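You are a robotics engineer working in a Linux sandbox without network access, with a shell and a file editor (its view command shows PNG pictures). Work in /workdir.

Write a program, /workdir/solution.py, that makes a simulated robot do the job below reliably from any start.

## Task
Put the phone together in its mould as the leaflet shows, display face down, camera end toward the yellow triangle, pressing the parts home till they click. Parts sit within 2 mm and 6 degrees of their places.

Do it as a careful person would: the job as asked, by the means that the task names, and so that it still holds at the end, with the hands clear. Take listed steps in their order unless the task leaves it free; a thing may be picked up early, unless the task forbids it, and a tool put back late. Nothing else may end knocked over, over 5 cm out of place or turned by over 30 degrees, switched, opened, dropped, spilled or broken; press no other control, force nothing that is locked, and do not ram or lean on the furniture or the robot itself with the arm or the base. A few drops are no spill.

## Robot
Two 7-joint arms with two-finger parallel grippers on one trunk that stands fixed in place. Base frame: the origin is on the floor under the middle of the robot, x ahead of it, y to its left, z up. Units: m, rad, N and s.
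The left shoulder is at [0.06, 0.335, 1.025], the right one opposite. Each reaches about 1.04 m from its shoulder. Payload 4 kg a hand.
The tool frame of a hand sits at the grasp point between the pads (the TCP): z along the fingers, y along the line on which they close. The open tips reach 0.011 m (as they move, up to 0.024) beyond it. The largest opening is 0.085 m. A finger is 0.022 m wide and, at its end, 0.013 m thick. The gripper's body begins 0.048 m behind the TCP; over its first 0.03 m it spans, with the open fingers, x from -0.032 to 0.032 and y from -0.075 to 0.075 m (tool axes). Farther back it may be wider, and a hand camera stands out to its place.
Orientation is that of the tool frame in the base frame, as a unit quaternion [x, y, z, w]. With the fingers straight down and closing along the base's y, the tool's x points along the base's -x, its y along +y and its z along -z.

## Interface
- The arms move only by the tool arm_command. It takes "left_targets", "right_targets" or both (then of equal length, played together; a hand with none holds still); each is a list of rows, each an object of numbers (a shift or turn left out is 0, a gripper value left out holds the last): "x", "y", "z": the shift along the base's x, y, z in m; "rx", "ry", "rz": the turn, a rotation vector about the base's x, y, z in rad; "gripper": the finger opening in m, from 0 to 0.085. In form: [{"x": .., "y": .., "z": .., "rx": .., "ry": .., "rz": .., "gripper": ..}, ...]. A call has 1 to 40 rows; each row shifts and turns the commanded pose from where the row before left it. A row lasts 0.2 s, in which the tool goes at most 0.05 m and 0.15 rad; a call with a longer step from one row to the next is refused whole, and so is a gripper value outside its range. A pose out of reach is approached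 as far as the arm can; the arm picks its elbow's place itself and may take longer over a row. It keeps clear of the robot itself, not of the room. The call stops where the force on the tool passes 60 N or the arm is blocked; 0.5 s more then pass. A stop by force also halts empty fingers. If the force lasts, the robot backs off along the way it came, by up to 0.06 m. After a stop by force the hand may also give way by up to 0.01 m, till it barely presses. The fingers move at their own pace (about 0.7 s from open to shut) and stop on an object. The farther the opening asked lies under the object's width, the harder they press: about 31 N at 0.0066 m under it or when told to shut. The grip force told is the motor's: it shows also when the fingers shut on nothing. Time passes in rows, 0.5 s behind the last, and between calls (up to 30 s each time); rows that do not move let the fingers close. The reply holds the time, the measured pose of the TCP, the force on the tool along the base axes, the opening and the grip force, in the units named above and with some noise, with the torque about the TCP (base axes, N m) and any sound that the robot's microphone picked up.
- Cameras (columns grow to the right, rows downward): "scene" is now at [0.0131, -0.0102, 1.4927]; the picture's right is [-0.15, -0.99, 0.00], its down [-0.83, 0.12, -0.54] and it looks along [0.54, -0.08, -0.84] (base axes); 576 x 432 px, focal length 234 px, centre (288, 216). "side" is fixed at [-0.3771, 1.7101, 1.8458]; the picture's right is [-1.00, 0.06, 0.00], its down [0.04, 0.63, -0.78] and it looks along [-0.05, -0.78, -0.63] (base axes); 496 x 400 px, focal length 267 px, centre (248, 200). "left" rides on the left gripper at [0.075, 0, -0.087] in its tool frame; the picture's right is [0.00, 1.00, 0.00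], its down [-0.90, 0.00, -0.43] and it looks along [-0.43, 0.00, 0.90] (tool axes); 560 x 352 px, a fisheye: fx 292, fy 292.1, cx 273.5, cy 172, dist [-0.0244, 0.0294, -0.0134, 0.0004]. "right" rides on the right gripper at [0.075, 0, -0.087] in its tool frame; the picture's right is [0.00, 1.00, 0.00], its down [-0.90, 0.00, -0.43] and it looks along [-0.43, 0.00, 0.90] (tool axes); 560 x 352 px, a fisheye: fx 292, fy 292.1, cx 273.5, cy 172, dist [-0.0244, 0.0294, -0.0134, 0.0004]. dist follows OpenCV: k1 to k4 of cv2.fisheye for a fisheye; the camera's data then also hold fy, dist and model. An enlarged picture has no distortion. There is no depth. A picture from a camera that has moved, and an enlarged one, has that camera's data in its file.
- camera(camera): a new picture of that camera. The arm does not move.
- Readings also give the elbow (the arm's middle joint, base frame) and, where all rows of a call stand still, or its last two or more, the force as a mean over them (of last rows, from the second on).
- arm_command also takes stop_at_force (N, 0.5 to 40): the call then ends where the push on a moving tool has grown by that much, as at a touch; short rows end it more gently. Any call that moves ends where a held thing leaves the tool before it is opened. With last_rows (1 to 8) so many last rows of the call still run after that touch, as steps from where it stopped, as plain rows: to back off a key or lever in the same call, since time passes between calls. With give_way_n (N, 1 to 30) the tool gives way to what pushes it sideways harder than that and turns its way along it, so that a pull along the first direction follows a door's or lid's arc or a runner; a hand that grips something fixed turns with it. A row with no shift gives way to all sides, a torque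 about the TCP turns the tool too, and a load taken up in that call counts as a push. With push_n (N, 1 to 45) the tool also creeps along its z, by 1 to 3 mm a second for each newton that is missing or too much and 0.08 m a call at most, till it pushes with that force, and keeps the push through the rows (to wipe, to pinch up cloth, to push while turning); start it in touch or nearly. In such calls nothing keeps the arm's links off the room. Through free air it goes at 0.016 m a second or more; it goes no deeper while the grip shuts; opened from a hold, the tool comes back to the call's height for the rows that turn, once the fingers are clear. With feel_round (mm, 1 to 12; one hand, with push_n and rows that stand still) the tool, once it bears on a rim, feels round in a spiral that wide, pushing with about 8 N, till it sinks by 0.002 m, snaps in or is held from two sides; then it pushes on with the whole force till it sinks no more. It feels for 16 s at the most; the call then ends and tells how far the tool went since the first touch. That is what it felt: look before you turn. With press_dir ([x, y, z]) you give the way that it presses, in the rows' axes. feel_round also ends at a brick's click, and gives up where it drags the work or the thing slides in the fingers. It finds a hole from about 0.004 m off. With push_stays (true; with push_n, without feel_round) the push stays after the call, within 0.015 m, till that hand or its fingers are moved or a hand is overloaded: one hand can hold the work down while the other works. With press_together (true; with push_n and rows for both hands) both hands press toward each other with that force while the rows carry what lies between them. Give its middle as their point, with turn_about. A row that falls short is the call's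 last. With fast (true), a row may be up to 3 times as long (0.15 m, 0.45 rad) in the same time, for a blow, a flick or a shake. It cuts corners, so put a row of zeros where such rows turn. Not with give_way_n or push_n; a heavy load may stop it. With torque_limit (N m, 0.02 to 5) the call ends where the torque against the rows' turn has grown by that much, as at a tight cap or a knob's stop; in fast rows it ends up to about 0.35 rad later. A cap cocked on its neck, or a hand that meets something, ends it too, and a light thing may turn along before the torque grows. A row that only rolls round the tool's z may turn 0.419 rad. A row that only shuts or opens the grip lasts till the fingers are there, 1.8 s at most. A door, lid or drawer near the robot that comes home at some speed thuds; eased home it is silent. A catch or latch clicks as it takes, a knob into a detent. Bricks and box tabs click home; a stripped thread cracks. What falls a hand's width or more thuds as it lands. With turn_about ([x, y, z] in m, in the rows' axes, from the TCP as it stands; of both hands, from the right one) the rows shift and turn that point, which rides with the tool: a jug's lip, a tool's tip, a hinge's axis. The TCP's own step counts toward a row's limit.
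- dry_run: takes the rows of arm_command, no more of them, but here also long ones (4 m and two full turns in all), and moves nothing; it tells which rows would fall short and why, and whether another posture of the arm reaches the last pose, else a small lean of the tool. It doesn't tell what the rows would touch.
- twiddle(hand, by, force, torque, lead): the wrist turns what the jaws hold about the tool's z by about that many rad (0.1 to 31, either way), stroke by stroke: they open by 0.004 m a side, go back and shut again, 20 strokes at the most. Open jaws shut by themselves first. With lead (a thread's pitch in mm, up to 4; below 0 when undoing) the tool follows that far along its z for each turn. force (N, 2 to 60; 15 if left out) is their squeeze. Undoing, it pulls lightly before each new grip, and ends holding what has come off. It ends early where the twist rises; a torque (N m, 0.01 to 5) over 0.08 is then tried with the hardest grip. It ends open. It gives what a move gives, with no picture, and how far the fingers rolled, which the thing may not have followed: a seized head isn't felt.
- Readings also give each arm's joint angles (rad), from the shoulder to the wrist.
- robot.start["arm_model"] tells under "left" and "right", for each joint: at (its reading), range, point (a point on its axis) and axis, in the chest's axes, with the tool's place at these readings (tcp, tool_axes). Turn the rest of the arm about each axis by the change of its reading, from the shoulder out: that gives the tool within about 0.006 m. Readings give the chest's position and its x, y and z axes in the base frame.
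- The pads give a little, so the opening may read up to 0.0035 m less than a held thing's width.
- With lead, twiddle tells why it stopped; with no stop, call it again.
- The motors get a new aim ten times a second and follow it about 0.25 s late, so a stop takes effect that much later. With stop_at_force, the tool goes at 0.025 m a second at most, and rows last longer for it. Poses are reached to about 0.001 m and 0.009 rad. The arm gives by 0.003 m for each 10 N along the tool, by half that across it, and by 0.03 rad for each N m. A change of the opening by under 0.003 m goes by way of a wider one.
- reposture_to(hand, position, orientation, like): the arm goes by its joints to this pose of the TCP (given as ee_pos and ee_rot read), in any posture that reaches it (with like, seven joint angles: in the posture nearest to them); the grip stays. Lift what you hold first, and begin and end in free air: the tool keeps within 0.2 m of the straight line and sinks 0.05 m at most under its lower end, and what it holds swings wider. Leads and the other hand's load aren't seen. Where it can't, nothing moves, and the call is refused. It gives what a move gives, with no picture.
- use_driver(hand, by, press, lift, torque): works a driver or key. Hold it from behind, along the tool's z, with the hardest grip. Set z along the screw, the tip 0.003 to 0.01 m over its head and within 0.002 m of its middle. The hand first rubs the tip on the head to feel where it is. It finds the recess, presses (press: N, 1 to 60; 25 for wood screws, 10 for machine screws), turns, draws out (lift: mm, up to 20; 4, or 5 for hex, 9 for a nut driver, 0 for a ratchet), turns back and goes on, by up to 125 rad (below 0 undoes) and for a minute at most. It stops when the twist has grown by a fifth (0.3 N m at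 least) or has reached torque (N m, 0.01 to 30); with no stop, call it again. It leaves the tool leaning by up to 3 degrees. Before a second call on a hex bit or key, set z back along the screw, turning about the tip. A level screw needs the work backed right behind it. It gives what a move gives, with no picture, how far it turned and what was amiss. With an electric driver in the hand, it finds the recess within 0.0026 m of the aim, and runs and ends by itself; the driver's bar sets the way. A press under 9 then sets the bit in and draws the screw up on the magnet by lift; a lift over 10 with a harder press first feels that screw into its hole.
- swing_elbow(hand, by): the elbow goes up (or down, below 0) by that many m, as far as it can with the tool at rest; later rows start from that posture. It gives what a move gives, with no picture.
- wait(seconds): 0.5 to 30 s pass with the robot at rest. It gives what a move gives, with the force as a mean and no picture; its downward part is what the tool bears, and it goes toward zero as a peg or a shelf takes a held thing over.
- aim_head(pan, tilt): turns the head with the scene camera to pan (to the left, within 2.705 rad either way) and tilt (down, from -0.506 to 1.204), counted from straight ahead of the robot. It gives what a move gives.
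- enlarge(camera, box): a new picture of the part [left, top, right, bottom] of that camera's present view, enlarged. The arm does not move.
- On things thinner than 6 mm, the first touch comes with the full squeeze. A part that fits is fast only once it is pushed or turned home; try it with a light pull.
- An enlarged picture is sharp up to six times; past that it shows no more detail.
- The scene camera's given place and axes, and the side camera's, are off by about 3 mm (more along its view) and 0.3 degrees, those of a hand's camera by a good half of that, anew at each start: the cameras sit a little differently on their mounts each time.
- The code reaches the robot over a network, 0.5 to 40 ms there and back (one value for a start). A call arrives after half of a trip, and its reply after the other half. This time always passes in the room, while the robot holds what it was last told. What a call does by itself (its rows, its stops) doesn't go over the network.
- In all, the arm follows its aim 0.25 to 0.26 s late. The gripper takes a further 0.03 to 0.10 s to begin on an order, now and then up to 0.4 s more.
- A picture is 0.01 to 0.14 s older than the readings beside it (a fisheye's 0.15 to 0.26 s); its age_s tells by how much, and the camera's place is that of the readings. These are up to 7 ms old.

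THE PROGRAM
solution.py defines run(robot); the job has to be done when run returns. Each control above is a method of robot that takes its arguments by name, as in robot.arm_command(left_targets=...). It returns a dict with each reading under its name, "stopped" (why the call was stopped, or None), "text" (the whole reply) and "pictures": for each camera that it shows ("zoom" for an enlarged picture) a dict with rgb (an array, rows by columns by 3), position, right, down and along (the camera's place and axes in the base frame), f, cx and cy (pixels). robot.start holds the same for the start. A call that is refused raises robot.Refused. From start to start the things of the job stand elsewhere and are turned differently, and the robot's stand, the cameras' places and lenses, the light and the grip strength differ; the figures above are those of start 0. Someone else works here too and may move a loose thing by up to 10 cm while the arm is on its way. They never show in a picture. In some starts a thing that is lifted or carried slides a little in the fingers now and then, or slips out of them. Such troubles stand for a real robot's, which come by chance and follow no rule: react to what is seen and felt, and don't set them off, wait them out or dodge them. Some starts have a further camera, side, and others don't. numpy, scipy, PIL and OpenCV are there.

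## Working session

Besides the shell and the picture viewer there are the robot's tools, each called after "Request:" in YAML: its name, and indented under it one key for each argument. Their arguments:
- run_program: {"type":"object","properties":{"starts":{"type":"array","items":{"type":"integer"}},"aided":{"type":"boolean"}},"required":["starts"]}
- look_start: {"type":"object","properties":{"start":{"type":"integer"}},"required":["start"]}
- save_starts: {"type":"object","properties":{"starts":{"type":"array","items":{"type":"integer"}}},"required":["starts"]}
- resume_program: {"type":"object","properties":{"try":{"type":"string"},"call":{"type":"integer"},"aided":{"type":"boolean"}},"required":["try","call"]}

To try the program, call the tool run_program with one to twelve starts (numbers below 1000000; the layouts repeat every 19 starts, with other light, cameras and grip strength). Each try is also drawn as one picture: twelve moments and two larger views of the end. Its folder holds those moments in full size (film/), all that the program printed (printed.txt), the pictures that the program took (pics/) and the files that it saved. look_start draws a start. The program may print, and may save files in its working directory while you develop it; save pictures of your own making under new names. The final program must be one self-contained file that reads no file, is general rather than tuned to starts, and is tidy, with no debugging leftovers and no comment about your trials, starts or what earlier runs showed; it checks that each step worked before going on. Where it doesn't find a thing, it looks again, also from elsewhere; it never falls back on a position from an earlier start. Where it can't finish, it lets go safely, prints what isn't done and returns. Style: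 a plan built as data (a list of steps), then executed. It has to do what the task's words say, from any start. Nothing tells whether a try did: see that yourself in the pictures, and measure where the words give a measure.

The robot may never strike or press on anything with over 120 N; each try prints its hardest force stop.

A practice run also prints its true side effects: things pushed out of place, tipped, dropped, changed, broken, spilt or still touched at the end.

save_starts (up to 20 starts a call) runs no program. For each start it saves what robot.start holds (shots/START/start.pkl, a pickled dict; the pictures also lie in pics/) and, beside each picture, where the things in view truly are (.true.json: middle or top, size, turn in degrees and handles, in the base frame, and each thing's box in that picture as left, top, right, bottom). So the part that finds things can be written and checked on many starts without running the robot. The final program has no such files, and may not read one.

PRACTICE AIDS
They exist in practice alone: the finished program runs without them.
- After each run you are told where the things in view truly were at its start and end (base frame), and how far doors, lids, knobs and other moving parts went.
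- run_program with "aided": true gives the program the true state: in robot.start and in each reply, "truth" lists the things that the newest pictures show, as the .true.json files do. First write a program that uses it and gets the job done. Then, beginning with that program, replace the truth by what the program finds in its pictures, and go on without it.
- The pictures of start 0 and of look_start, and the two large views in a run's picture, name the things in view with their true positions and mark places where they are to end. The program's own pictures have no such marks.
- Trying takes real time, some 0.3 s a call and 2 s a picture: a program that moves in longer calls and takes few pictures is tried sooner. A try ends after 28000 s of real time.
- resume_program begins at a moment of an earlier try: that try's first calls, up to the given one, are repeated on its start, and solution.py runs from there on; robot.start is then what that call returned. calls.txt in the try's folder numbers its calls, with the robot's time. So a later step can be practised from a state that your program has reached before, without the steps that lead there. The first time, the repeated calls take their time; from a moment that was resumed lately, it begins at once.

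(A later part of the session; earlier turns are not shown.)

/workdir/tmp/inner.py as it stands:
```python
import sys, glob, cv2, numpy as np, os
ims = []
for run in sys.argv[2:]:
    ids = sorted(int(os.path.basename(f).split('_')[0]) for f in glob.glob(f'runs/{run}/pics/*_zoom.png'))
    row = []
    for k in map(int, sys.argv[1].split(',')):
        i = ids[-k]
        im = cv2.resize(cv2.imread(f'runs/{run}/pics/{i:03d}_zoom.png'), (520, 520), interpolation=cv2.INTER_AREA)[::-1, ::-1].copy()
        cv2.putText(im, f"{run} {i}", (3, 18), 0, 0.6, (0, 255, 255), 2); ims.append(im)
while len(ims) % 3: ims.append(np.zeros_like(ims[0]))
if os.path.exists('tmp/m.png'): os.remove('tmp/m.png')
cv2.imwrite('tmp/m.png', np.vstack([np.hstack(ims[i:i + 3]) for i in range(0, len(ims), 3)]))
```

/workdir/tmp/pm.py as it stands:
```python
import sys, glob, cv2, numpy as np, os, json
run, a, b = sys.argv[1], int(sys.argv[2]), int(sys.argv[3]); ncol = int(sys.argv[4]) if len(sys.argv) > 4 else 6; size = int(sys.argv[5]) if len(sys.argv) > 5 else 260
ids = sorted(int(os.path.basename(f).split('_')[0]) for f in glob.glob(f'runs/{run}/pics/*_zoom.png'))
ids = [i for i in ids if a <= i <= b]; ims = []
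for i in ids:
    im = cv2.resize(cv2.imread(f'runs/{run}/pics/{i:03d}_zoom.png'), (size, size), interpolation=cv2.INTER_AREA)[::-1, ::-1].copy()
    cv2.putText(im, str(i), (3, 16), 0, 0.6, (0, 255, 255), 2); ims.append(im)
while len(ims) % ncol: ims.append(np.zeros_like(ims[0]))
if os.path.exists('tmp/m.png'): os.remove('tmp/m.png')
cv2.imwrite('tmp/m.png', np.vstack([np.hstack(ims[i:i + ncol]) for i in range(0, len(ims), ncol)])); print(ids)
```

```bash
cd /workdir; python3 tmp/inner.py 17 061_start57 061_start58 061_start59 061_start61; head -5 runs/060_start51/calls.txt | cut -c1-250; grep -n "vibration" -A3 src/a_models.py; cat src/c_arm.py
```

```text
1 0.8 s arm_command
2 3.3 s arm_command
3 4.1 s reposture_to
4 4.8 s arm_command
5 6.4 s arm_command
164:    "vibration motor": disc(0, 0, 4.6, 0, 3.9, GOLD) + disc(0, 0, 3, 3.9, 4.2, BLACK),
165-    "charging board": slab(16.8, 21.5, 0.8, NAVY) + box(-2.9, 8.1, 5.3, 9.3, 0.8, 1.8, BLACK)
166-    + box(-4.4, 4.4, -10.9, -3.8, 0.8, 3.6, METAL, 0.8),
167-    "loudspeaker": slab(18, 21.4, 4.5, BLACK) + box(-7, 7, -0.9, 9, 4.5, 4.7, METAL)
# ------------------------------------------------------------------ the hands

DOWNWARD = np.array([[0, -1, 0, 0], [-1, 0, 0, 0], [0, 0, -1, 0], [0, 0, 0, 1.0]])
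MOUNT = pose(75, 0, -87.3) @ rigid(turn=(0, -0.4447, 0)) @ pose(yaw=np.pi / 2)
POSTURE = np.array([0.3, 0.56, -0.8, 1.48, 0.4, 1.3, 2.5])
PARKING = np.array([410, 410, 980])
PAD_WIDTH, PAD_DEPTH = 22, 8
BODY_DEPTH, BODY_BACK = 14, 6    # a finger is this thick from that far behind its tip
FINGER = ((11, (0, 8), 0), (12, (0, 18), 8), (20, (14, 60), 16))    # half width, span from the pad's face, from the tip
LEANS = sorted(np.arange(-50, 51) / 100, key=abs)


class Trouble(Exception):
    """A step did not work and may be tried again."""


def tip_reach(opening):
    """How far the fingertips stand beyond the tool's origin."""
    return np.sqrt(56.2 ** 2 - (opening / 2 - 6) ** 2) - 31.8


def upright(frame, opening):
    """The tool's pose for which the fingertips, closing along a frame's x, stand on its origin."""
    return frame @ pose(z=tip_reach(opening)) @ DOWNWARD


def raised(frame, height):
    return pose(z=height) @ frame


def camera_pose(picture):
    frame = pose(*np.multiply(picture["position"], 1000))
    frame[:3, :3] = Rotation.from_matrix(np.column_stack([picture[k] for k in ("right", "down", "along")])).as_matrix()
    return frame


def as_row(shift=(0, 0, 0), turn=(0, 0, 0), opening=None):
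    row = dict(zip(("x", "y", "z", "rx", "ry", "rz"), map(float, (*np.divide(shift, 1000), *turn))))
    return row if opening is None else {**row, "gripper": float(np.clip(opening, 0, 85)) / 1000}


class Hand:
    """One arm with its gripper and camera."""

    def __init__(self, robot, name):
        self.robot, self.name, self.side = robot, name, 1 if name == "left" else -1
        self.readings, self.lens = robot.start, robot.start["pictures"][name]
        self.mount, self.clicks, self.pops = MOUNT, 0, 0
        self.mid_heading = self.side * np.radians(95)
        model = robot.start["arm_model"][name]
        shoulder, elbow, wrist, tcp = np.array(model["point"][1::2] + [model["tcp"]]) * 1000
        self.shoulder = shoulder + np.multiply(robot.start["chest position"], 1000)
        self.span = np.linalg.norm(elbow - shoulder) + np.linalg.norm(wrist - elbow) - 6
        self.wrist = (0, 0, -np.linalg.norm(tcp - wrist))

    def reading(self, key):
        return np.array(self.readings[f"{self.name}_{key}"], float)

    @property
    def tool(self):
        frame = pose(*self.reading("ee_pos") * 1000)
        frame[:3, :3] = Rotation.from_quat(self.reading("ee_rot")).as_matrix()
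        return frame

    @property
    def opening(self):
        return float(self.reading("grip_width")) * 1000

    @property
    def push(self):
        return self.reading("ft_force")[2]

    @property
    def holds(self):
        return self.reading("finger_force") > 4 and self.opening > 3

    @property
    def rubs(self):
        return np.hypot(*self.reading("ft_force")[:2]) > 3.5

    @property
    def tips(self):
        return carry(self.tool, (0, 0, tip_reach(self.opening)))

    def heading(self, tool):
        """A tool's turn about the vertical, counted within the range of this wrist."""
        return self.mid_heading + wrap(np.arctan2(-tool[0, 1], tool[1, 1]) - self.mid_heading)

    def reaches(self, tool):
        return (np.linalg.norm(carry(tool, self.wrist) - self.shoulder) < self.span
                and abs(self.heading(tool) - self.mid_heading) < np.radians(158))

    def reachable(self, tool, pivot):
        """Lean a pose about a point till the arm reaches it."""
        axis = np.cross((0, 0, 1), pivot - self.shoulder)
        for lean in LEANS:
            leaning = rigid(pivot, lean * axis / np.linalg.norm(axis)) @ pose(*-pivot) @ tool
            if self.reaches(leaning):
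                return leaning
        raise Trouble("the arm does not reach there")

    def is_at(self, target):
        shift, turn = self.miss(target)
        return np.linalg.norm(shift) < 12 and np.linalg.norm(turn) < 0.1

    def note(self, readings):
        """Keep a reply and count the catches heard taking or letting go."""
        self.readings = readings
        heard = " ".join(line for line in readings["text"].splitlines() if line.startswith("heard"))
        self.clicks += heard.count("snap") + heard.count("click")
        self.pops += heard.count("pop")

    def send(self, rows, **options):
        """Play rows. Gives whether they ran to their end."""
        try:
            self.note(self.robot.arm_command(**{self.name + "_targets": rows}, **options))
        except self.robot.Refused as refusal:
            raise Trouble(f"a move was refused: {refusal}") from refusal
        stopped = self.readings["stopped"]
        if stopped and "left the tool" in stopped:
            raise Trouble("it slipped out of the fingers")
        return not stopped

    def rest(self):
        self.note(self.robot.wait(seconds=0.5))

    def grip(self, opening):
        self.send([as_row(opening=opening)])

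    def rows_to(self, target, stride, opening=None):
        tool = self.tool
        shift, swing = target[:3, 3] - tool[:3, 3], self.heading(target) - self.heading(tool)
        lean = turn_of(target @ inverse(pose(yaw=swing) @ tool))
        steps = max(np.linalg.norm(shift) / stride, (abs(swing) + np.linalg.norm(lean)) / 0.14, 1)
        count = int(min(40, np.ceil(steps)))
        leans = [carry(pose(yaw=swing * (k + 0.5) / count - swing), lean / count) for k in range(count)]
        return [as_row(shift / count, turn + (0, 0, swing / count), opening) for turn in leans]

    def move(self, target, opening=None, stride=45):
        if abs(self.heading(target) - self.heading(self.tool)) > 4:
            self.move(self.tool @ pose(yaw=np.sign(self.heading(self.tool) - self.heading(target)) * 2))
        if not self.send(self.rows_to(target, stride, opening)):
            raise Trouble("the arm was stopped on its way")

    def feel(self, target, stride, force=4):
        """Move slowly till the target or a touch. Gives whether it got there."""
        return self.send(self.rows_to(target, stride), stop_at_force=force)

    def travel(self, target, level, opening=None, stride=45):
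        """Rise till the tips are at `level`, cross over and come down on the target."""
        if self.tips[2] < level - 3:
            self.move(raised(self.tool, level - self.tips[2]), stride=10)
        short = max(level - carry(target, (0, 0, tip_reach(0)))[2], 0)
        self.move(raised(target, short), opening, stride)
        if not self.is_at(raised(target, short)):
            self.unwind()
            self.move(raised(target, short + 80), opening, stride)
            self.move(raised(target, short), opening, 10)
        if not self.is_at(raised(target, short)):
            raise Trouble("the arm does not reach there")
        if short > 3:
            self.feel(target, 4)

    def aim(self, point, heading, lean, distance, level):
        """Go where the camera looks at a point, leaning that far from the vertical."""
        camera = pose(*point, heading) @ DOWNWARD @ rigid(turn=(0, -lean, 0)) @ pose(z=-distance, yaw=np.pi / 2)
        self.travel(self.reachable(camera @ inverse(MOUNT), point), level, 85)

    def miss(self, target):
        """The shift and the turn that would bring the fingertips to a target."""
        point = (0, 0, tip_reach(self.opening))
        return carry(target, point) - carry(self.tool, point), turn_of(target @ inverse(self.tool))

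    def settle(self, target, within, twist):
        """The arm ignores tiny steps, so hop and come down anew till it lands on the target.

        Gives how far above the target something held it up, or 0.
        """
        clicks = self.clicks
        for attempt in range(30):
            shift, turn = self.miss(target)
            ease, gain, blocked = 1 + attempt / 20, max(1 / (attempt + 1.3), 0.25), self.push > 2.5
            lined_up = np.abs(shift[:2]).max() < within * ease and abs(turn[2]) < twist * ease
            if self.clicks > clicks or self.rubs or lined_up and (blocked or abs(shift[2]) < 0.35 * ease):
                break
            rock = 0.012 * self.tool[:3, 0]
            self.send([as_row((*gain * shift[:2], 1.6 + (0.4 if blocked else gain * shift[2])), gain * turn + rock),
                       as_row((0, 0, -1.6), -rock), as_row()])
        return max(-shift[2], 0) * blocked

    def bear(self, force, depth, step):
        """Push straight down, holding the line, till that force or that depth. A click spares the rest of the force."""
        line, clicks = self.tool, self.clicks
        while self.push < (force if self.clicks == clicks else 3.5) and self.miss(line)[0][2] < depth:
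            shift, turn = self.miss(line)
            self.send([as_row((*0.6 * shift[:2], -step), 0.3 * turn), as_row(), as_row()])

    def drag(self, shift):
        """Go sideways without a hop, by that shift at least."""
        start, length = self.tips, np.linalg.norm(shift)
        for _ in range(int(length) + 3):
            left = length - (self.tips - start) @ shift / length
            if left > 0.15:
                self.send([as_row(shift / length * np.clip(left, 0.7, 1.5)), as_row(), as_row()])

    def slide(self, shift):
        """Go along the ground by that shift, just touching it, unless something resists."""
        self.bear(1.5, 2, 1.1)
        start, count = self.tool, int(np.linalg.norm(shift) / 3) + 1
        for share in np.arange(1, count + 1) / count:
            self.send([as_row(self.miss(pose(*share * shift) @ start)[0] * (0.5, 0.5, 0))] * 2, push_n=1.5)
            if np.hypot(*self.reading("ft_force")[:2]) > 7:
                break

    def look(self, points):
        """An enlarged picture that takes in these points."""
        self.rest()
        tool = self.tool
        seen = carry(inverse(tool @ self.mount), points)
        off = np.hypot(seen[:, 0], seen[:, 1])[:, None] + 1e-9
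        pixels = self.lens["f"] * np.arctan2(off, seen[:, 2:]) * seen[:, :2] / off + (self.lens["cx"], self.lens["cy"])
        size = np.array(self.lens["rgb"].shape[1::-1])
        half = int(np.clip(np.ptp(pixels, axis=0).max() / 2 + 4, 47, size.min() / 2 - 1))
        middle = np.clip((pixels.min(0) + pixels.max(0)) / 2, half, size - half).astype(int)
        reply = self.robot.enlarge(camera=self.name, box=[int(v) for v in (*(middle - half), *(middle + half))])
        view = View(reply["pictures"]["zoom"], tool @ self.mount, tool)
        for sign, (half_width, gaps, back) in itertools.product((-1, 1), FINGER):
            view.hide(list(itertools.product((-half_width, half_width), sign * np.add(gaps, self.opening / 2),
                                             tip_reach(self.opening) - np.array([back, back + 42]))), tool)
        return view

    def park(self):
        """Rise and go aside, out of the other hand's way."""
        self.move(raised(self.tool, np.clip(PARKING[2] - self.tips[2], 0, 80)), stride=10)
        self.move(upright(pose(*PARKING * (1, self.side, 1), 0.6 * self.side - np.pi / 2), 0))

    def unwind(self):
        """Park in the posture from which the arm can follow the hand all over its side of the bench."""
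        self.park()
        like = POSTURE * (self.side, 1, 1, 1, 1, 1, 1)
        like[6] -= self.side * self.heading(self.tool)
        with suppress(self.robot.Refused):
            self.note(self.robot.reposture_to(hand=self.name, position=self.reading("ee_pos").tolist(),
                                              orientation=self.reading("ee_rot").tolist(), like=like.tolist()))
```

View /workdir/tmp/m.png

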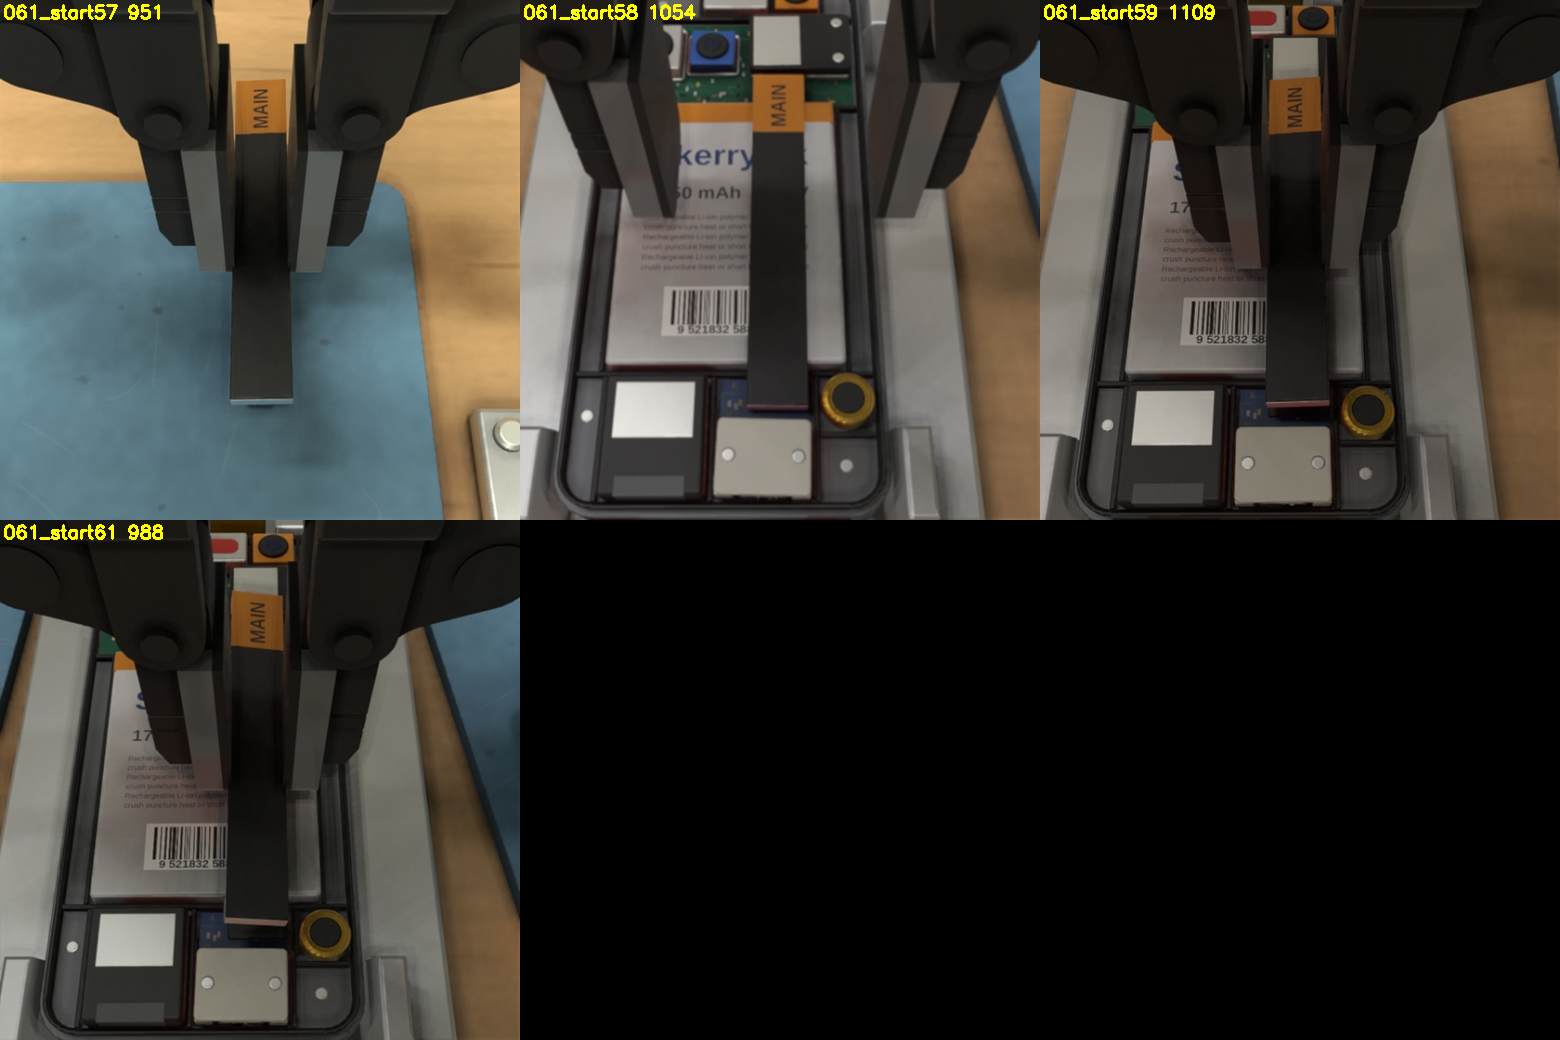

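```bash
cd /workdir; python3 tmp/inner.py 14,15,16 061_start57; cp tmp/m.png tmp/m57.png; ls runs/060_start51/pics | grep zoom.png | cut -d_ -f1 | sort -n | tr '\n' ' '; echo; grep -n -i "motor" runs/024_start0/log.txt | head -20; sed -n 1,144p src/dev.py
```

```text
010 014 032 036 041 045 048 052 057 060 067 084 088 093 096 100 103 107 110 116 121 141 147 154 162 184 188 192 214 220 226 247 253 256 268 273 283 302 305 343 346 350 368 374 397 413 419 423 437 442 451 465 475 478 497 502 505 517 522 551 568 582 585 588 617 622 637 652 671 676 679 690 694 708 719 724 727 741 746 749 763 769 786 803 806 844 847 850 870 875 891 904 921 924 927 946 950 956 968 984 987 990 1006 1012 1031 1036 1039 1055 1061 1065 1080 1085 1102 1121 1124 1127 1142 1146 1153 1170 1176 1180 1194 1198 1210 1225 1228 1231 1248 1252 1260 1265 1281 
313:== 8 vibration motor (call 674)
315:    ov117 locate vibration motor s=1.00 at [205.92  12.14  -5.  ] deg [-0.    0.    2.31] moved [ 0.    0.07 -0.  ]
317:    ov118 locate vibration motor s=0.97 at [205.8   11.79  -5.  ] deg [-0.    0.   15.96] moved [-0.18  0.08 -0.  ]
320:    ov119 inspect vibration motor s=0.97 at [205.94  12.1   -5.28] deg [-0.    0.   16.51] moved [0.16 0.07 0.06]
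321:    ov120 inspect vibration motor s=0.96 at [205.8   11.79  -5.  ] deg [-0.   0.  16.9] moved [-0.17 -0.11 -0.  ]
324:    ov121 in_hand vibration motor s=0.85 at [206.67  11.8   23.4 ] deg [ 0.1  -0.08  0.06] moved [ 0.18  0.07 -0.  ]
325:    ov122 in_hand vibration motor s=0.84 at [ 21.92 -44.26  12.89] deg [-0.35 -0.04 -0.28] moved [-0.05  0.   -0.  ]
329:    ov124 in_hand vibration motor s=0.84 at [ 21.52 -44.38   5.4 ] deg [0.   0.22 0.06] moved [ 0.    0.03 -0.  ]
334:    ov126 in_hand vibration motor s=0.84 at [ 22.22 -43.63   4.79] deg [-0.11 -0.2   0.18] moved [ 0.  0. -0.]
338:    ov129 examine vibration motor s=0.96 at [ 22.26 -43.92   3.5 ] deg [-0.24  0.02  0.39] moved [ 0.04 -0.08 -0.  ]
349:    ov131 examine vibration motor s=0.92 at [ 21.68 -44.35   3.5 ] deg [-0.01 -0.02  0.4 ] moved [ 0.01 -0.06 -0.  ]
351:  TRUTH [('vibration motor', [0.46, -0.037, 0.764], -91.0, 0, [0.762, 0.766])]
352:== done vibration motor calls 69 real 94s


# ================= development hooks =================
import pickle, time, os, traceback
np.set_printoptions(precision=2, suppress=True, linewidth=200)
TAIL = 14
DEV = dict(n=0, calls=0, step='', views=[], work=None, truth=None, curve=[])
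def _overlay(v, shape, frame, around=(), size=420):
    im = np.ascontiguousarray(v.rgb[:, :, ::-1]).copy(); e = visible_edges(v, shape, frame, around)
    im[v.hidden > 0] = im[v.hidden > 0] * 0.8 + (0, 0, 30)
    k = size / im.shape[0]; im = cv2.resize(im, None, fx=k, fy=k, interpolation=cv2.INTER_AREA)
    if len(e.points):
        seen = inverse(v.camera) @ frame; px, n = edge_pixels(v, e, seen); f, nn, tr = match_edges(v, e, seen, 0.4)
        for p, q, n_, t, cc in zip(px, f, nn, tr, e.contrast):
            ok = abs((p - q) @ n_) < 0.3 and t > 0.15; u = (p + 0.5) * k - 0.5
            cv2.circle(im, (int(u[0] * 16), int(u[1] * 16)), 8, ((0, 255, 0) if cc.any() else (255, 255, 0)) if ok else (0, 0, 255), -1, cv2.LINE_AA, 4)
    return np.ascontiguousarray(im[::-1, ::-1][:size, :size])
_vinit = View.__init__
def _v(self, picture, camera, tool=None):
    _vinit(self, picture, camera, tool); self.rgb = picture['rgb']; self.call = DEV['calls']
    DEV['views'].append(dict(call=self.call, step=DEV['step'], f=self.f, cx=picture['cx'], cy=picture['cy'], camera=camera, tool=tool,
                             w=DEV['work'].hand.opening, hand=DEV['work'].hand.name, fits=[]))
    self.meta = DEV['views'][-1]; cv2.imwrite(f'v{self.call:04d}.png', self.rgb[:, :, ::-1])
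View.__init__ = _v
_refine = refine
def refine(views, shape, frame, slack, around=()):
    fit = _refine(views, shape, frame, slack, around)
    name = next((n for n, s in SHAPES.items() if s is shape), 'tumbled'); who = traceback.extract_stack()[-2].name
    views[-1].meta['fits'].append((who, name, frame, fit.pose, fit.support))
    im = _overlay(views[-1], shape, fit.pose, around); DEV['n'] += 1
    cv2.putText(im, f"{DEV['n']} c{views[-1].call} {who} {name} {fit.support:.2f}", (3, 14), 0, 0.5, (255, 255, 255), 1, cv2.LINE_AA)
    cv2.imwrite(f"ov{DEV['n']:03d}.jpg", im)
    w = DEV['work']; ref = w.moulds.get(w.hand.name, np.eye(4)); d = inverse(ref) @ fit.pose; m = inverse(frame) @ fit.pose
    print(f"    ov{DEV['n']} {who} {name} s={fit.support:.2f} at {d[:3,3]} deg {np.degrees(turn_of(d))} moved {m[:3,3]}")
    return fit
_locate = locate
def locate(*a, **k):
    r = _locate(*a, **k); print(f'      score {r[0]:.2f}'); return r
def _where(h):
    w = DEV['work']; ref = w.moulds.get(w.hand.name, np.eye(4))
    return f"tips {carry(inverse(ref), h.tips)} w={h.opening:.1f} gf={h.reading('finger_force')} F={h.reading('ft_force')}"
def _wrap(cls, name, after):
    f = getattr(cls, name)
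    def g(self, *a, **k):
        c = DEV['calls']; r = f(self, *a, **k); print(f"  [{DEV['calls']}] {name}({DEV['calls']-c}):", after(self, r, *a, **k)); return r
    setattr(cls, name, g)
Hand._settle = Hand.settle
_wrap(Hand, 'settle', lambda s, r, t, *a, **k: f'{r:.1f} miss {s.miss(t)[0]} {np.round(s.miss(t)[1]*1000)} ' + _where(s))
_wrap(Hand, 'bear', lambda s, r, *a, **k: f'clicks {s.clicks} ' + ' '.join(DEV['curve']) + (DEV['curve'].clear() or ' ') + _where(s))
_wrap(Hand, 'grip', lambda s, r, *a, **k: _where(s))
_wrap(Work, 'measure_mould', lambda s, r, *a: f'{r[:3,3]} {np.degrees(yaw_of(r)):.2f} mount {(inverse(MOUNT)@s.hand.mount)[:3,3]} {turn_of(inverse(MOUNT)@s.hand.mount)*1000}')
_wrap(Work, 'examine', lambda s, r, *a, **k: f'LIES {r[:3,3]} deg {np.degrees(turn_of(r))}')
_wrap(Work, 'press', lambda s, r, *a, **k: f'PROUD {r:.2f}')
_wrap(Work, 'centre', lambda s, r, *a, **k: 'CENTRED')
_wrap(Hand, 'drag', lambda s, r, *a, **k: _where(s))
_wrap(Work, 'drop_of', lambda s, r, *a: f'{r:.2f}')
_wrap(Work, 'ways', lambda s, r, *a: 'WAYS ' + ' | '.join(f'{w.worth:.1f} b{w.bite:.1f} {w.grip.along} {np.array(w.grip[1:])} tilt {np.pi-tilt_of(w.tool):.2f}' for w in r[:3]))
_wrap(Work, 'make_room', lambda s, r, *a: f'MAKE ROOM {r}')
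_wrap(Hand, 'slide', lambda s, r, sh: f'{sh} ' + _where(s))
_wrap(Work, 'put_back', lambda s, r, *a: 'PUT BACK')
_wrap(Work, 'turn_over', lambda s, r, *a: 'TURNED OVER')
_wrap(Work, 'find', lambda s, r, *a: f'FOUND roll {s.lying.roll:.1f} spin {s.lying.spin:.1f} {(inverse(s.mould)@r)[:3,3]} {np.degrees(turn_of(inverse(s.mould)@r))}')
_route = route
def route(a, b, *k):
    r = _route(a, b, *k); print('    route', a, r.tolist() and r.round(), b); return r
_lay = Work.lay
OFFSETS = {}
def _l(self, step):
    off = OFFSETS.pop(step.part, None)
    return _lay(self, step if off is None else step._replace(seat=tuple(np.add(step.seat, (*off, 0)))))
Work.lay = _l
_likeliest = likeliest
_cands = candidates
def candidates(*a, **k):
    r = _cands(*a, **k); DEV.setdefault('sc', []).extend((round(s, 2), tuple(int(v) for v in carry(inverse(DEV['work'].moulds.get(DEV['work'].hand.name, np.eye(4))), f[:3, 3])[:2])) for s, f in r); return r
def likeliest(*a, **k):
    DEV['sc'] = []; t = time.time(); r = _likeliest(*a, **k); print('    likeliest', sorted(DEV['sc'], reverse=True)[:5], f'{time.time()-t:.0f}s'); return r
_tri = triangulate
def triangulate(*a):
    r = _tri(*a); print(f"      tri z {r[0][2,3]-DEV['work'].mould[2,3]:.1f} gap {r[1]:.1f}"); return r
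class Spy:
    def __init__(s, r): s._r = r; s.start = r.start; s.Refused = r.Refused
    def __getattr__(s, n):
        f = getattr(s._r, n)
        def g(**k):
            DEV['calls'] += 1; r = f(**k)
            if r.get('truth'): DEV['truth'] = r['truth']
            if n != 'enlarge' and DEV['work'] and hasattr(DEV['work'], 'moulds'):
                h = DEV['work'].hand; old = h.readings; h.readings = r
                try: open('trace.txt', 'a').write(f"{DEV['calls']} {traceback.extract_stack()[-3].name} {h.name[0]} {_where(h)} hd {np.degrees(h.heading(h.tool)):.1f} q {h.reading('joint angles')}\n")
                except KeyError: pass
                h.readings = old
            extra = [t[:110] for t in r['text'].split('\n') if t and not t.startswith(('time_s', 'left', 'right', 'chest', 'head '))]
            if extra and n != 'enlarge': print(f"  [{DEV['calls']}] {n}", extra)
            if n == 'arm_command' and traceback.extract_stack()[-3].name in ('bear', 'rub'):
                h = DEV['work'].hand; h.readings = r; DEV['curve'].append(f"{h.tips[2]-DEV['work'].moulds.get(h.name, pose(z=757.85))[2,3]:.1f}/{h.push:.0f}")
            return r
        return g
_init = Work.__init__
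def _i(self, robot):
    DEV['work'] = self; _init(self, robot)
Work.__init__ = _i
_install = Work.install
def _dump(w):
    return dict(calls=DEV['calls'], moulds=w.moulds, grains=w.grains, play=w.play, hand=w.hand.name, mounts=[h.mount for h in w.hands], homes=w.homes, mats=[tuple(p) for p in w.mats])
def _inst(self, step):
    k = PLAN.index(step)
    if k < FIRST: self.built.append(step.part); self.play.setdefault(step.part, np.eye(4)); return
    if k > LAST: return
    DEV['step'] = step.part; t = time.time(); c = DEV['calls']
    print(f"== {k} {step.part} (call {DEV['calls']})"); pickle.dump(_dump(self), open(f'state{k}.pkl', 'wb'))
    try: return _install(self, step)
    finally:
        print('  TRUTH', [(t['name'], t['centre'], t['yaw'], t['tilt'], t['foot_top_z']) for t in DEV['truth'] or [] if step.part in t['name']])
        print(f"== done {step.part} calls {DEV['calls']-c} real {time.time()-t:.0f}s"); pickle.dump(DEV['views'], open('views.pkl', 'wb'))
        pickle.dump(_dump(self), open(f'state{k+1}.pkl', 'wb'))
Work.install = _inst
if RESUME:
    def _prep(self):
        s = pickle.load(open(RESUME + f'/state{FIRST}.pkl', 'rb')); by = {h.name: h for h in self.hands}
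        self.moulds, self.grains, self.play, self.hand = s['moulds'], s['grains'], s['play'], by[s['hand']]; DEV['calls'] = s['calls']
        for h, m in zip(self.hands, s['mounts']): h.mount = m
        if 'homes' in s: self.homes, self.mats = s['homes'], [Prism(*p) for p in s['mats']]; return
        over = []
        for n, p, rgb, f, c, cam, tool, hid in s['overviews']:
            v = View(dict(rgb=rgb, f=f, cx=c[0], cy=c[1]), cam, tool); v.hidden = hid; over.append((by[n], p, v))
        self.map_parts(over)
    Work.prepare = _prep
    _hinit = Hand.__init__
    def _hi(self, robot, name):
        if 'left' not in robot.start.get('pictures', {}) or 'right' not in robot.start['pictures']:
            robot.start['pictures'] = pickle.load(open('/workdir/shots/0/start.pkl', 'rb'))['pictures']
        _hinit(self, robot, name)
    Hand.__init__ = _hi
_run = run
def run(robot):
    import sys, io
    out = sys.stdout; sys.stdout = open('log.txt', 'w', buffering=1)
    try: _run(Spy(robot))
    except Exception: traceback.print_exc(file=sys.stdout)
    finally:
        sys.stdout.close(); sys.stdout = out; pickle.dump(DEV['views'], open('views.pkl', 'wb'))
        L = open('log.txt').read().split('\n')
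        print('\n'.join([l[:150] for l in L if l and not l.startswith((' ', '=='))][-TAIL:] + [l for l in L if l.startswith('==')][-1:]))
```

View /workdir/tmp/m57.png

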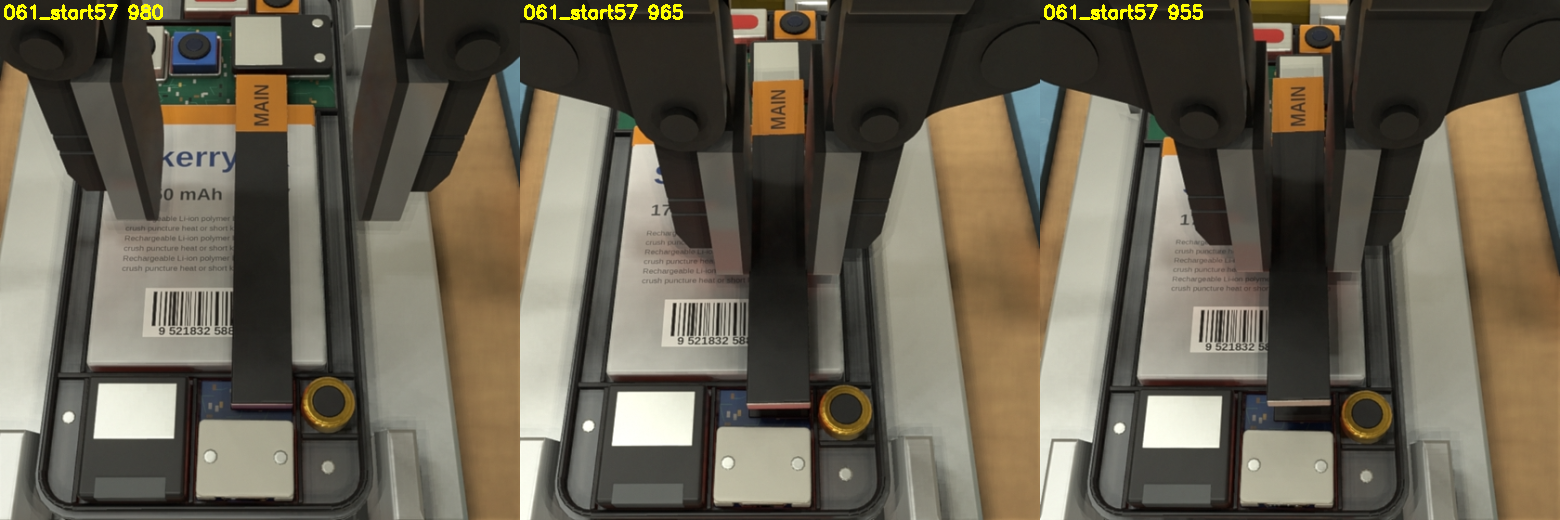

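```bash
cd /workdir; sed -n 313,352p runs/024_start0/log.txt | cut -c1-260; echo; for f in runs/*/log.txt; do awk -v f=$f '/^== 8 vibration/{on=1;n=0;c=0;p=0;s=0} on&&/snap|click\b/&&!/bear/{n++} on&&/CENTRED/{c++} on&&/PROUD/{p++} on&&/slipped/{s++} on&&/TRUTH/{t=$0} /^== done vibration/{if(on)print f, "snaps",n,"centred",c,"pressed",p,"slips",s,substr(t,1,110);on=0}' $f; done
```

```text
== 8 vibration motor (call 674)
    likeliest [(0.77, (205, 12)), (0.76, (206, 12)), (0.51, (-101, 151)), (0.51, (-206, -12))] 3s
    ov117 locate vibration motor s=1.00 at [205.92  12.14  -5.  ] deg [-0.    0.    2.31] moved [ 0.    0.07 -0.  ]
      score 0.87
    ov118 locate vibration motor s=0.97 at [205.8   11.79  -5.  ] deg [-0.    0.   15.96] moved [-0.18  0.08 -0.  ]
      score 0.85
      tri z -5.3 gap 0.3
    ov119 inspect vibration motor s=0.97 at [205.94  12.1   -5.28] deg [-0.    0.   16.51] moved [0.16 0.07 0.06]
    ov120 inspect vibration motor s=0.96 at [205.8   11.79  -5.  ] deg [-0.   0.  16.9] moved [-0.17 -0.11 -0.  ]
  [687] settle(3): 0.0 miss [-0.07 -0.16  0.07] [ 6.  0. -3.] tips [205.64  11.85  -4.08] w=14.1 gf=0.1 F=[-0.5  0.5  0.1]
  [688] grip(1): tips [206.44  11.75  -3.97] w=9.8 gf=21.7 F=[-0.2  0.6  0.5]
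    ov121 in_hand vibration motor s=0.85 at [206.67  11.8   23.4 ] deg [ 0.1  -0.08  0.06] moved [ 0.18  0.07 -0.  ]
    ov122 in_hand vibration motor s=0.84 at [ 21.92 -44.26  12.89] deg [-0.35 -0.04 -0.28] moved [-0.05  0.   -0.  ]
    ov123 register middle frame s=0.83 at [-0.7  -0.34  2.5 ] deg [ 0.   -0.    0.19] moved [-0.09 -0.1  -0.  ]
  [696] drop_of(0): 1.46
  [705] settle(8): 0.0 miss [ 0.15 -0.12 -0.43] [-3. -0.  2.] tips [ 21.89 -44.52   6.43] w=9.8 gf=22.7 F=[ 0.6 -0.5  0.3]
    ov124 in_hand vibration motor s=0.84 at [ 21.52 -44.38   5.4 ] deg [0.   0.22 0.06] moved [ 0.    0.03 -0.  ]
    ov125 register middle frame s=0.80 at [-0.25  0.27  2.5 ] deg [ 0.   -0.    0.35] moved [ 0.05  0.21 -0.  ]
  [707] drop_of(0): 1.46
  [712] arm_command ['heard: snap']
  [714] settle(7): 0.0 miss [0.04 0.01 0.17] [ 4. -2.  3.] tips [ 22.59 -43.77   5.82] w=9.8 gf=23.1 F=[0.6 0.  0.5]
    ov126 in_hand vibration motor s=0.84 at [ 22.22 -43.63   4.79] deg [-0.11 -0.2   0.18] moved [ 0.  0. -0.]
    ov127 register middle frame s=0.76 at [-0.38  0.01  2.5 ] deg [ 0.   -0.    0.39] moved [-0.13  0.14 -0.  ]
  [717] grip(1): tips [ 22.64 -44.17   5.72] w=10.5 gf=0.2 F=[-0.2  0.3 -0.9]
    ov128 register middle frame s=0.84 at [-0.14 -0.04  2.5 ] deg [ 0.  -0.   0.4] moved [-0.16  0.35  0.  ]
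    ov129 examine vibration motor s=0.96 at [ 22.26 -43.92   3.5 ] deg [-0.24  0.02  0.39] moved [ 0.04 -0.08 -0.  ]
  [721] examine(3): LIES [-0.21 -0.03 -0.  ] deg [-0.24  0.02 -0.01]
  [723] grip(1): tips [ 22.49 -43.87  20.14] w=0.0 gf=23.4 F=[0.7 0.2 0.8]
  [726] settle(2): 0.0 miss [-0.16  0.48 -0.14] [ 6. -2. -5.] tips [ 22.73 -43.76  10.34] w=0.0 gf=23.1 F=[ 0.5 -1.5 -0.2]
  [730] bear(4): clicks 5 9.2/1 7.9/-0 7.4/2 7.3/4 tips [ 22.64 -42.92   7.34] w=0.0 gf=21.1 F=[-0.2 -0.4  3.6]
PROUD -0.29
  [733] bear(3): clicks 5 7.1/8 7.2/11 7.2/13 tips [ 22.29 -42.87   7.24] w=0.0 gf=20.4 F=[-0.2 -3.6 13.3]
PROUD -0.2
  [738] bear(5): clicks 5 7.1/19 7.0/24 7.0/30 6.9/35 6.9/41 tips [ 22.19 -42.82   6.94] w=0.0 gf=21.8 F=[-5.4 -8.9 41. ]
PROUD 0.06
    ov130 register middle frame s=0.82 at [-0.59  0.04  2.5 ] deg [ 0.   -0.    0.49] moved [-0.05  0.09  0.  ]
    ov131 examine vibration motor s=0.92 at [ 21.68 -44.35   3.5 ] deg [-0.01 -0.02  0.4 ] moved [ 0.01 -0.06 -0.  ]
  [743] examine(4): LIES [-0.41 -0.58 -0.  ] deg [-0.01 -0.02 -0.09]
  TRUTH [('vibration motor', [0.46, -0.037, 0.764], -91.0, 0, [0.762, 0.766])]
== done vibration motor calls 69 real 94s

runs/024_start0/log.txt snaps 1 centred 0 pressed 3 slips 0   TRUTH [('vibration motor', [0.46, -0.037, 0.764], -91.0, 0, [0.762, 0.766])]
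runs/026_start0/log.txt snaps 0 centred 0 pressed 2 slips 0   TRUTH []
runs/033_start0/log.txt snaps 0 centred 1 pressed 2 slips 0   TRUTH [('vibration motor', [0.461, -0.038, 0.764], -85.0, 0, [0.762, 0.766])]
runs/034_start1/log.txt snaps 0 centred 1 pressed 2 slips 0   TRUTH [('vibration motor', [0.511, -0.037, 0.764], -104.0, 0, [0.762, 0.766])]
runs/034_start2/log.txt snaps 0 centred 0 pressed 1 slips 0   TRUTH [('vibration motor', [0.511, -0.038, 0.764], -83.0, 0, [0.762, 0.766])]
runs/036_start12/log.txt snaps 0 centred 1 pressed 2 slips 0   TRUTH [('vibration motor', [0.562, -0.087, 0.764], -98.0, 0, [0.762, 0.766])]
runs/036_start15/log.txt snaps 0 centred 0 pressed 1 slips 0   TRUTH [('vibration motor', [0.561, -0.087, 0.764], -105.0, 0, [0.762, 0.766])]
runs/043_start23/log.txt snaps 0 centred 0 pressed 1 slips 0   TRUTH [('vibration motor', [0.46, -0.138, 0.764], -84.0, 0, [0.762, 0.766])]
runs/046_start22/log.txt snaps 0 centred 0 pressed 1 slips 0   TRUTH []
runs/046_start24/log.txt snaps 0 centred 0 pressed 1 slips 0   TRUTH []
runs/046_start25/log.txt snaps 0 centred 0 pressed 1 slips 0   TRUTH []
runs/046_start26/log.txt snaps 0 centred 0 pressed 1 slips 0   TRUTH []
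runs/049_start27/log.txt snaps 0 centred 0 pressed 1 slips 0   TRUTH []
runs/049_start28/log.txt snaps 0 centred 0 pressed 1 slips 0   TRUTH []
runs/049_start29/log.txt snaps 0 centred 0 pressed 1 slips 0   TRUTH []
runs/049_start30/log.txt snaps 0 centred 0 pressed 1 slips 0   TRUTH []
runs/051_start31/log.txt snaps 0 centred 0 pressed 1 slips 0   TRUTH []
runs/051_start32/log.txt snaps 0 centred 0 pressed 1 slips 0   TRUTH []
runs/051_start33/log.txt snaps 0 centred 0 pressed 1 slips 0   TRUTH []
runs/051_start36/log.txt snaps 0 centred 1 pressed 2 slips 0   TRUTH []
runs/051_start37/log.txt snaps 0 centred 0 pressed 1 slips 0   TRUTH []
runs/056_start39/log.txt snaps 0 centred 1 pressed 2 slips 0   TRUTH []
runs/056_start44/log.txt snaps 0 centred 0 pressed 1 slips 0   TRUTH []
runs/058_start0/log.txt snaps 0 centred 1 pressed 2 slips 0   TRUTH [('vibration motor', [0.461, -0.037, 0.764], -105.0, 0, [0.762, 0.766])]
runs/059_start0/log.txt snaps 0 centred 0 pressed 1 slips 0   TRUTH [('vibration motor', [0.462, -0.038, 0.764], -61.0, 0, [0.762, 0.766])]
```

```bash
cd /workdir; python3 tmp/pm.py 060_start51 671 810 6 250
```

```text
[671, 676, 679, 690, 694, 708, 719, 724, 727, 741, 746, 749, 763, 769, 786, 803, 806]
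```

View /workdir/tmp/m.png

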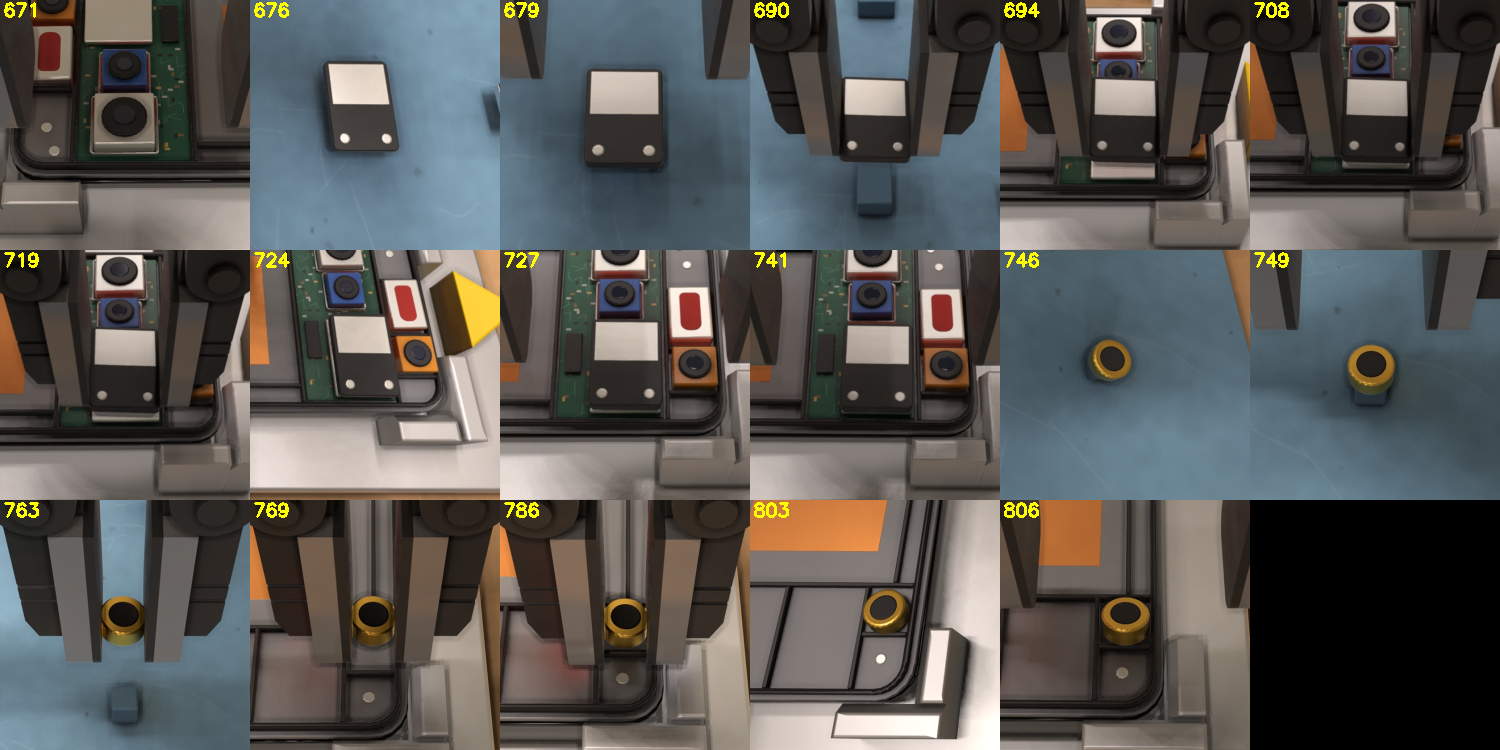

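```bash
cd /workdir; grep -n "heard\|^==" runs/024_start0/log.txt | cut -c1-120 | sed -n 1,70p; ls pics tmp/*leaf* 2>/dev/null | head -30
```

```text
1:== 0 display (call 89)
24:== done display calls 64 real 104s
25:== 1 middle frame (call 153)
49:  [194] arm_command ['heard: snap']
60:== done middle frame calls 57 real 105s
61:== 2 selfie camera (call 210)
95:== done selfie camera calls 61 real 69s
96:== 3 earpiece (call 271)
134:== done earpiece calls 62 real 74s
135:== 4 main board (call 333)
163:  [403] arm_command ['heard: snap']
168:  [410] arm_command ['heard: pop']
175:== done main board calls 88 real 151s
176:== 5 wide camera (call 421)
204:  [481] arm_command ['heard: snap']
209:  [491] arm_command ['heard: pop']
216:== done wide camera calls 77 real 149s
217:== 6 main camera (call 498)
248:  [565] arm_command ['heard: snap']
250:  [569] arm_command ['heard: snap']
257:  [579] arm_command ['heard: snap']
260:  [584] arm_command ['heard: pop']
263:  [587] arm_command ['heard: pop']
270:== done main camera calls 99 real 198s
271:== 7 board cover (call 597)
299:  [658] arm_command ['heard: snap']
302:  [659] arm_command ['heard: snap']
305:  [663] arm_command ['heard: pop']
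312:== done board cover calls 77 real 102s
313:== 8 vibration motor (call 674)
332:  [712] arm_command ['heard: snap']
352:== done vibration motor calls 69 real 94s
353:== 9 charging board (call 743)
401:== done charging board calls 84 real 123s
402:== 10 loudspeaker (call 827)
436:== done loudspeaker calls 66 real 95s
437:== 11 port cover (call 893)
482:  [999] arm_command ['heard: snap']
487:  [1005] arm_command ['heard: pop']
492:== done port cover calls 115 real 184s
493:== 12 battery (call 1008)
521:  [1062] arm_command ['heard: snap']
524:  [1063] arm_command ['heard: pop']
529:== done battery calls 58 real 85s
530:== 13 link cable (call 1066)
1113:== done link cable calls 775 real 3987s
tmp/leaf.png
tmp/leaf0.png
tmp/leaf1.png

pics:
```

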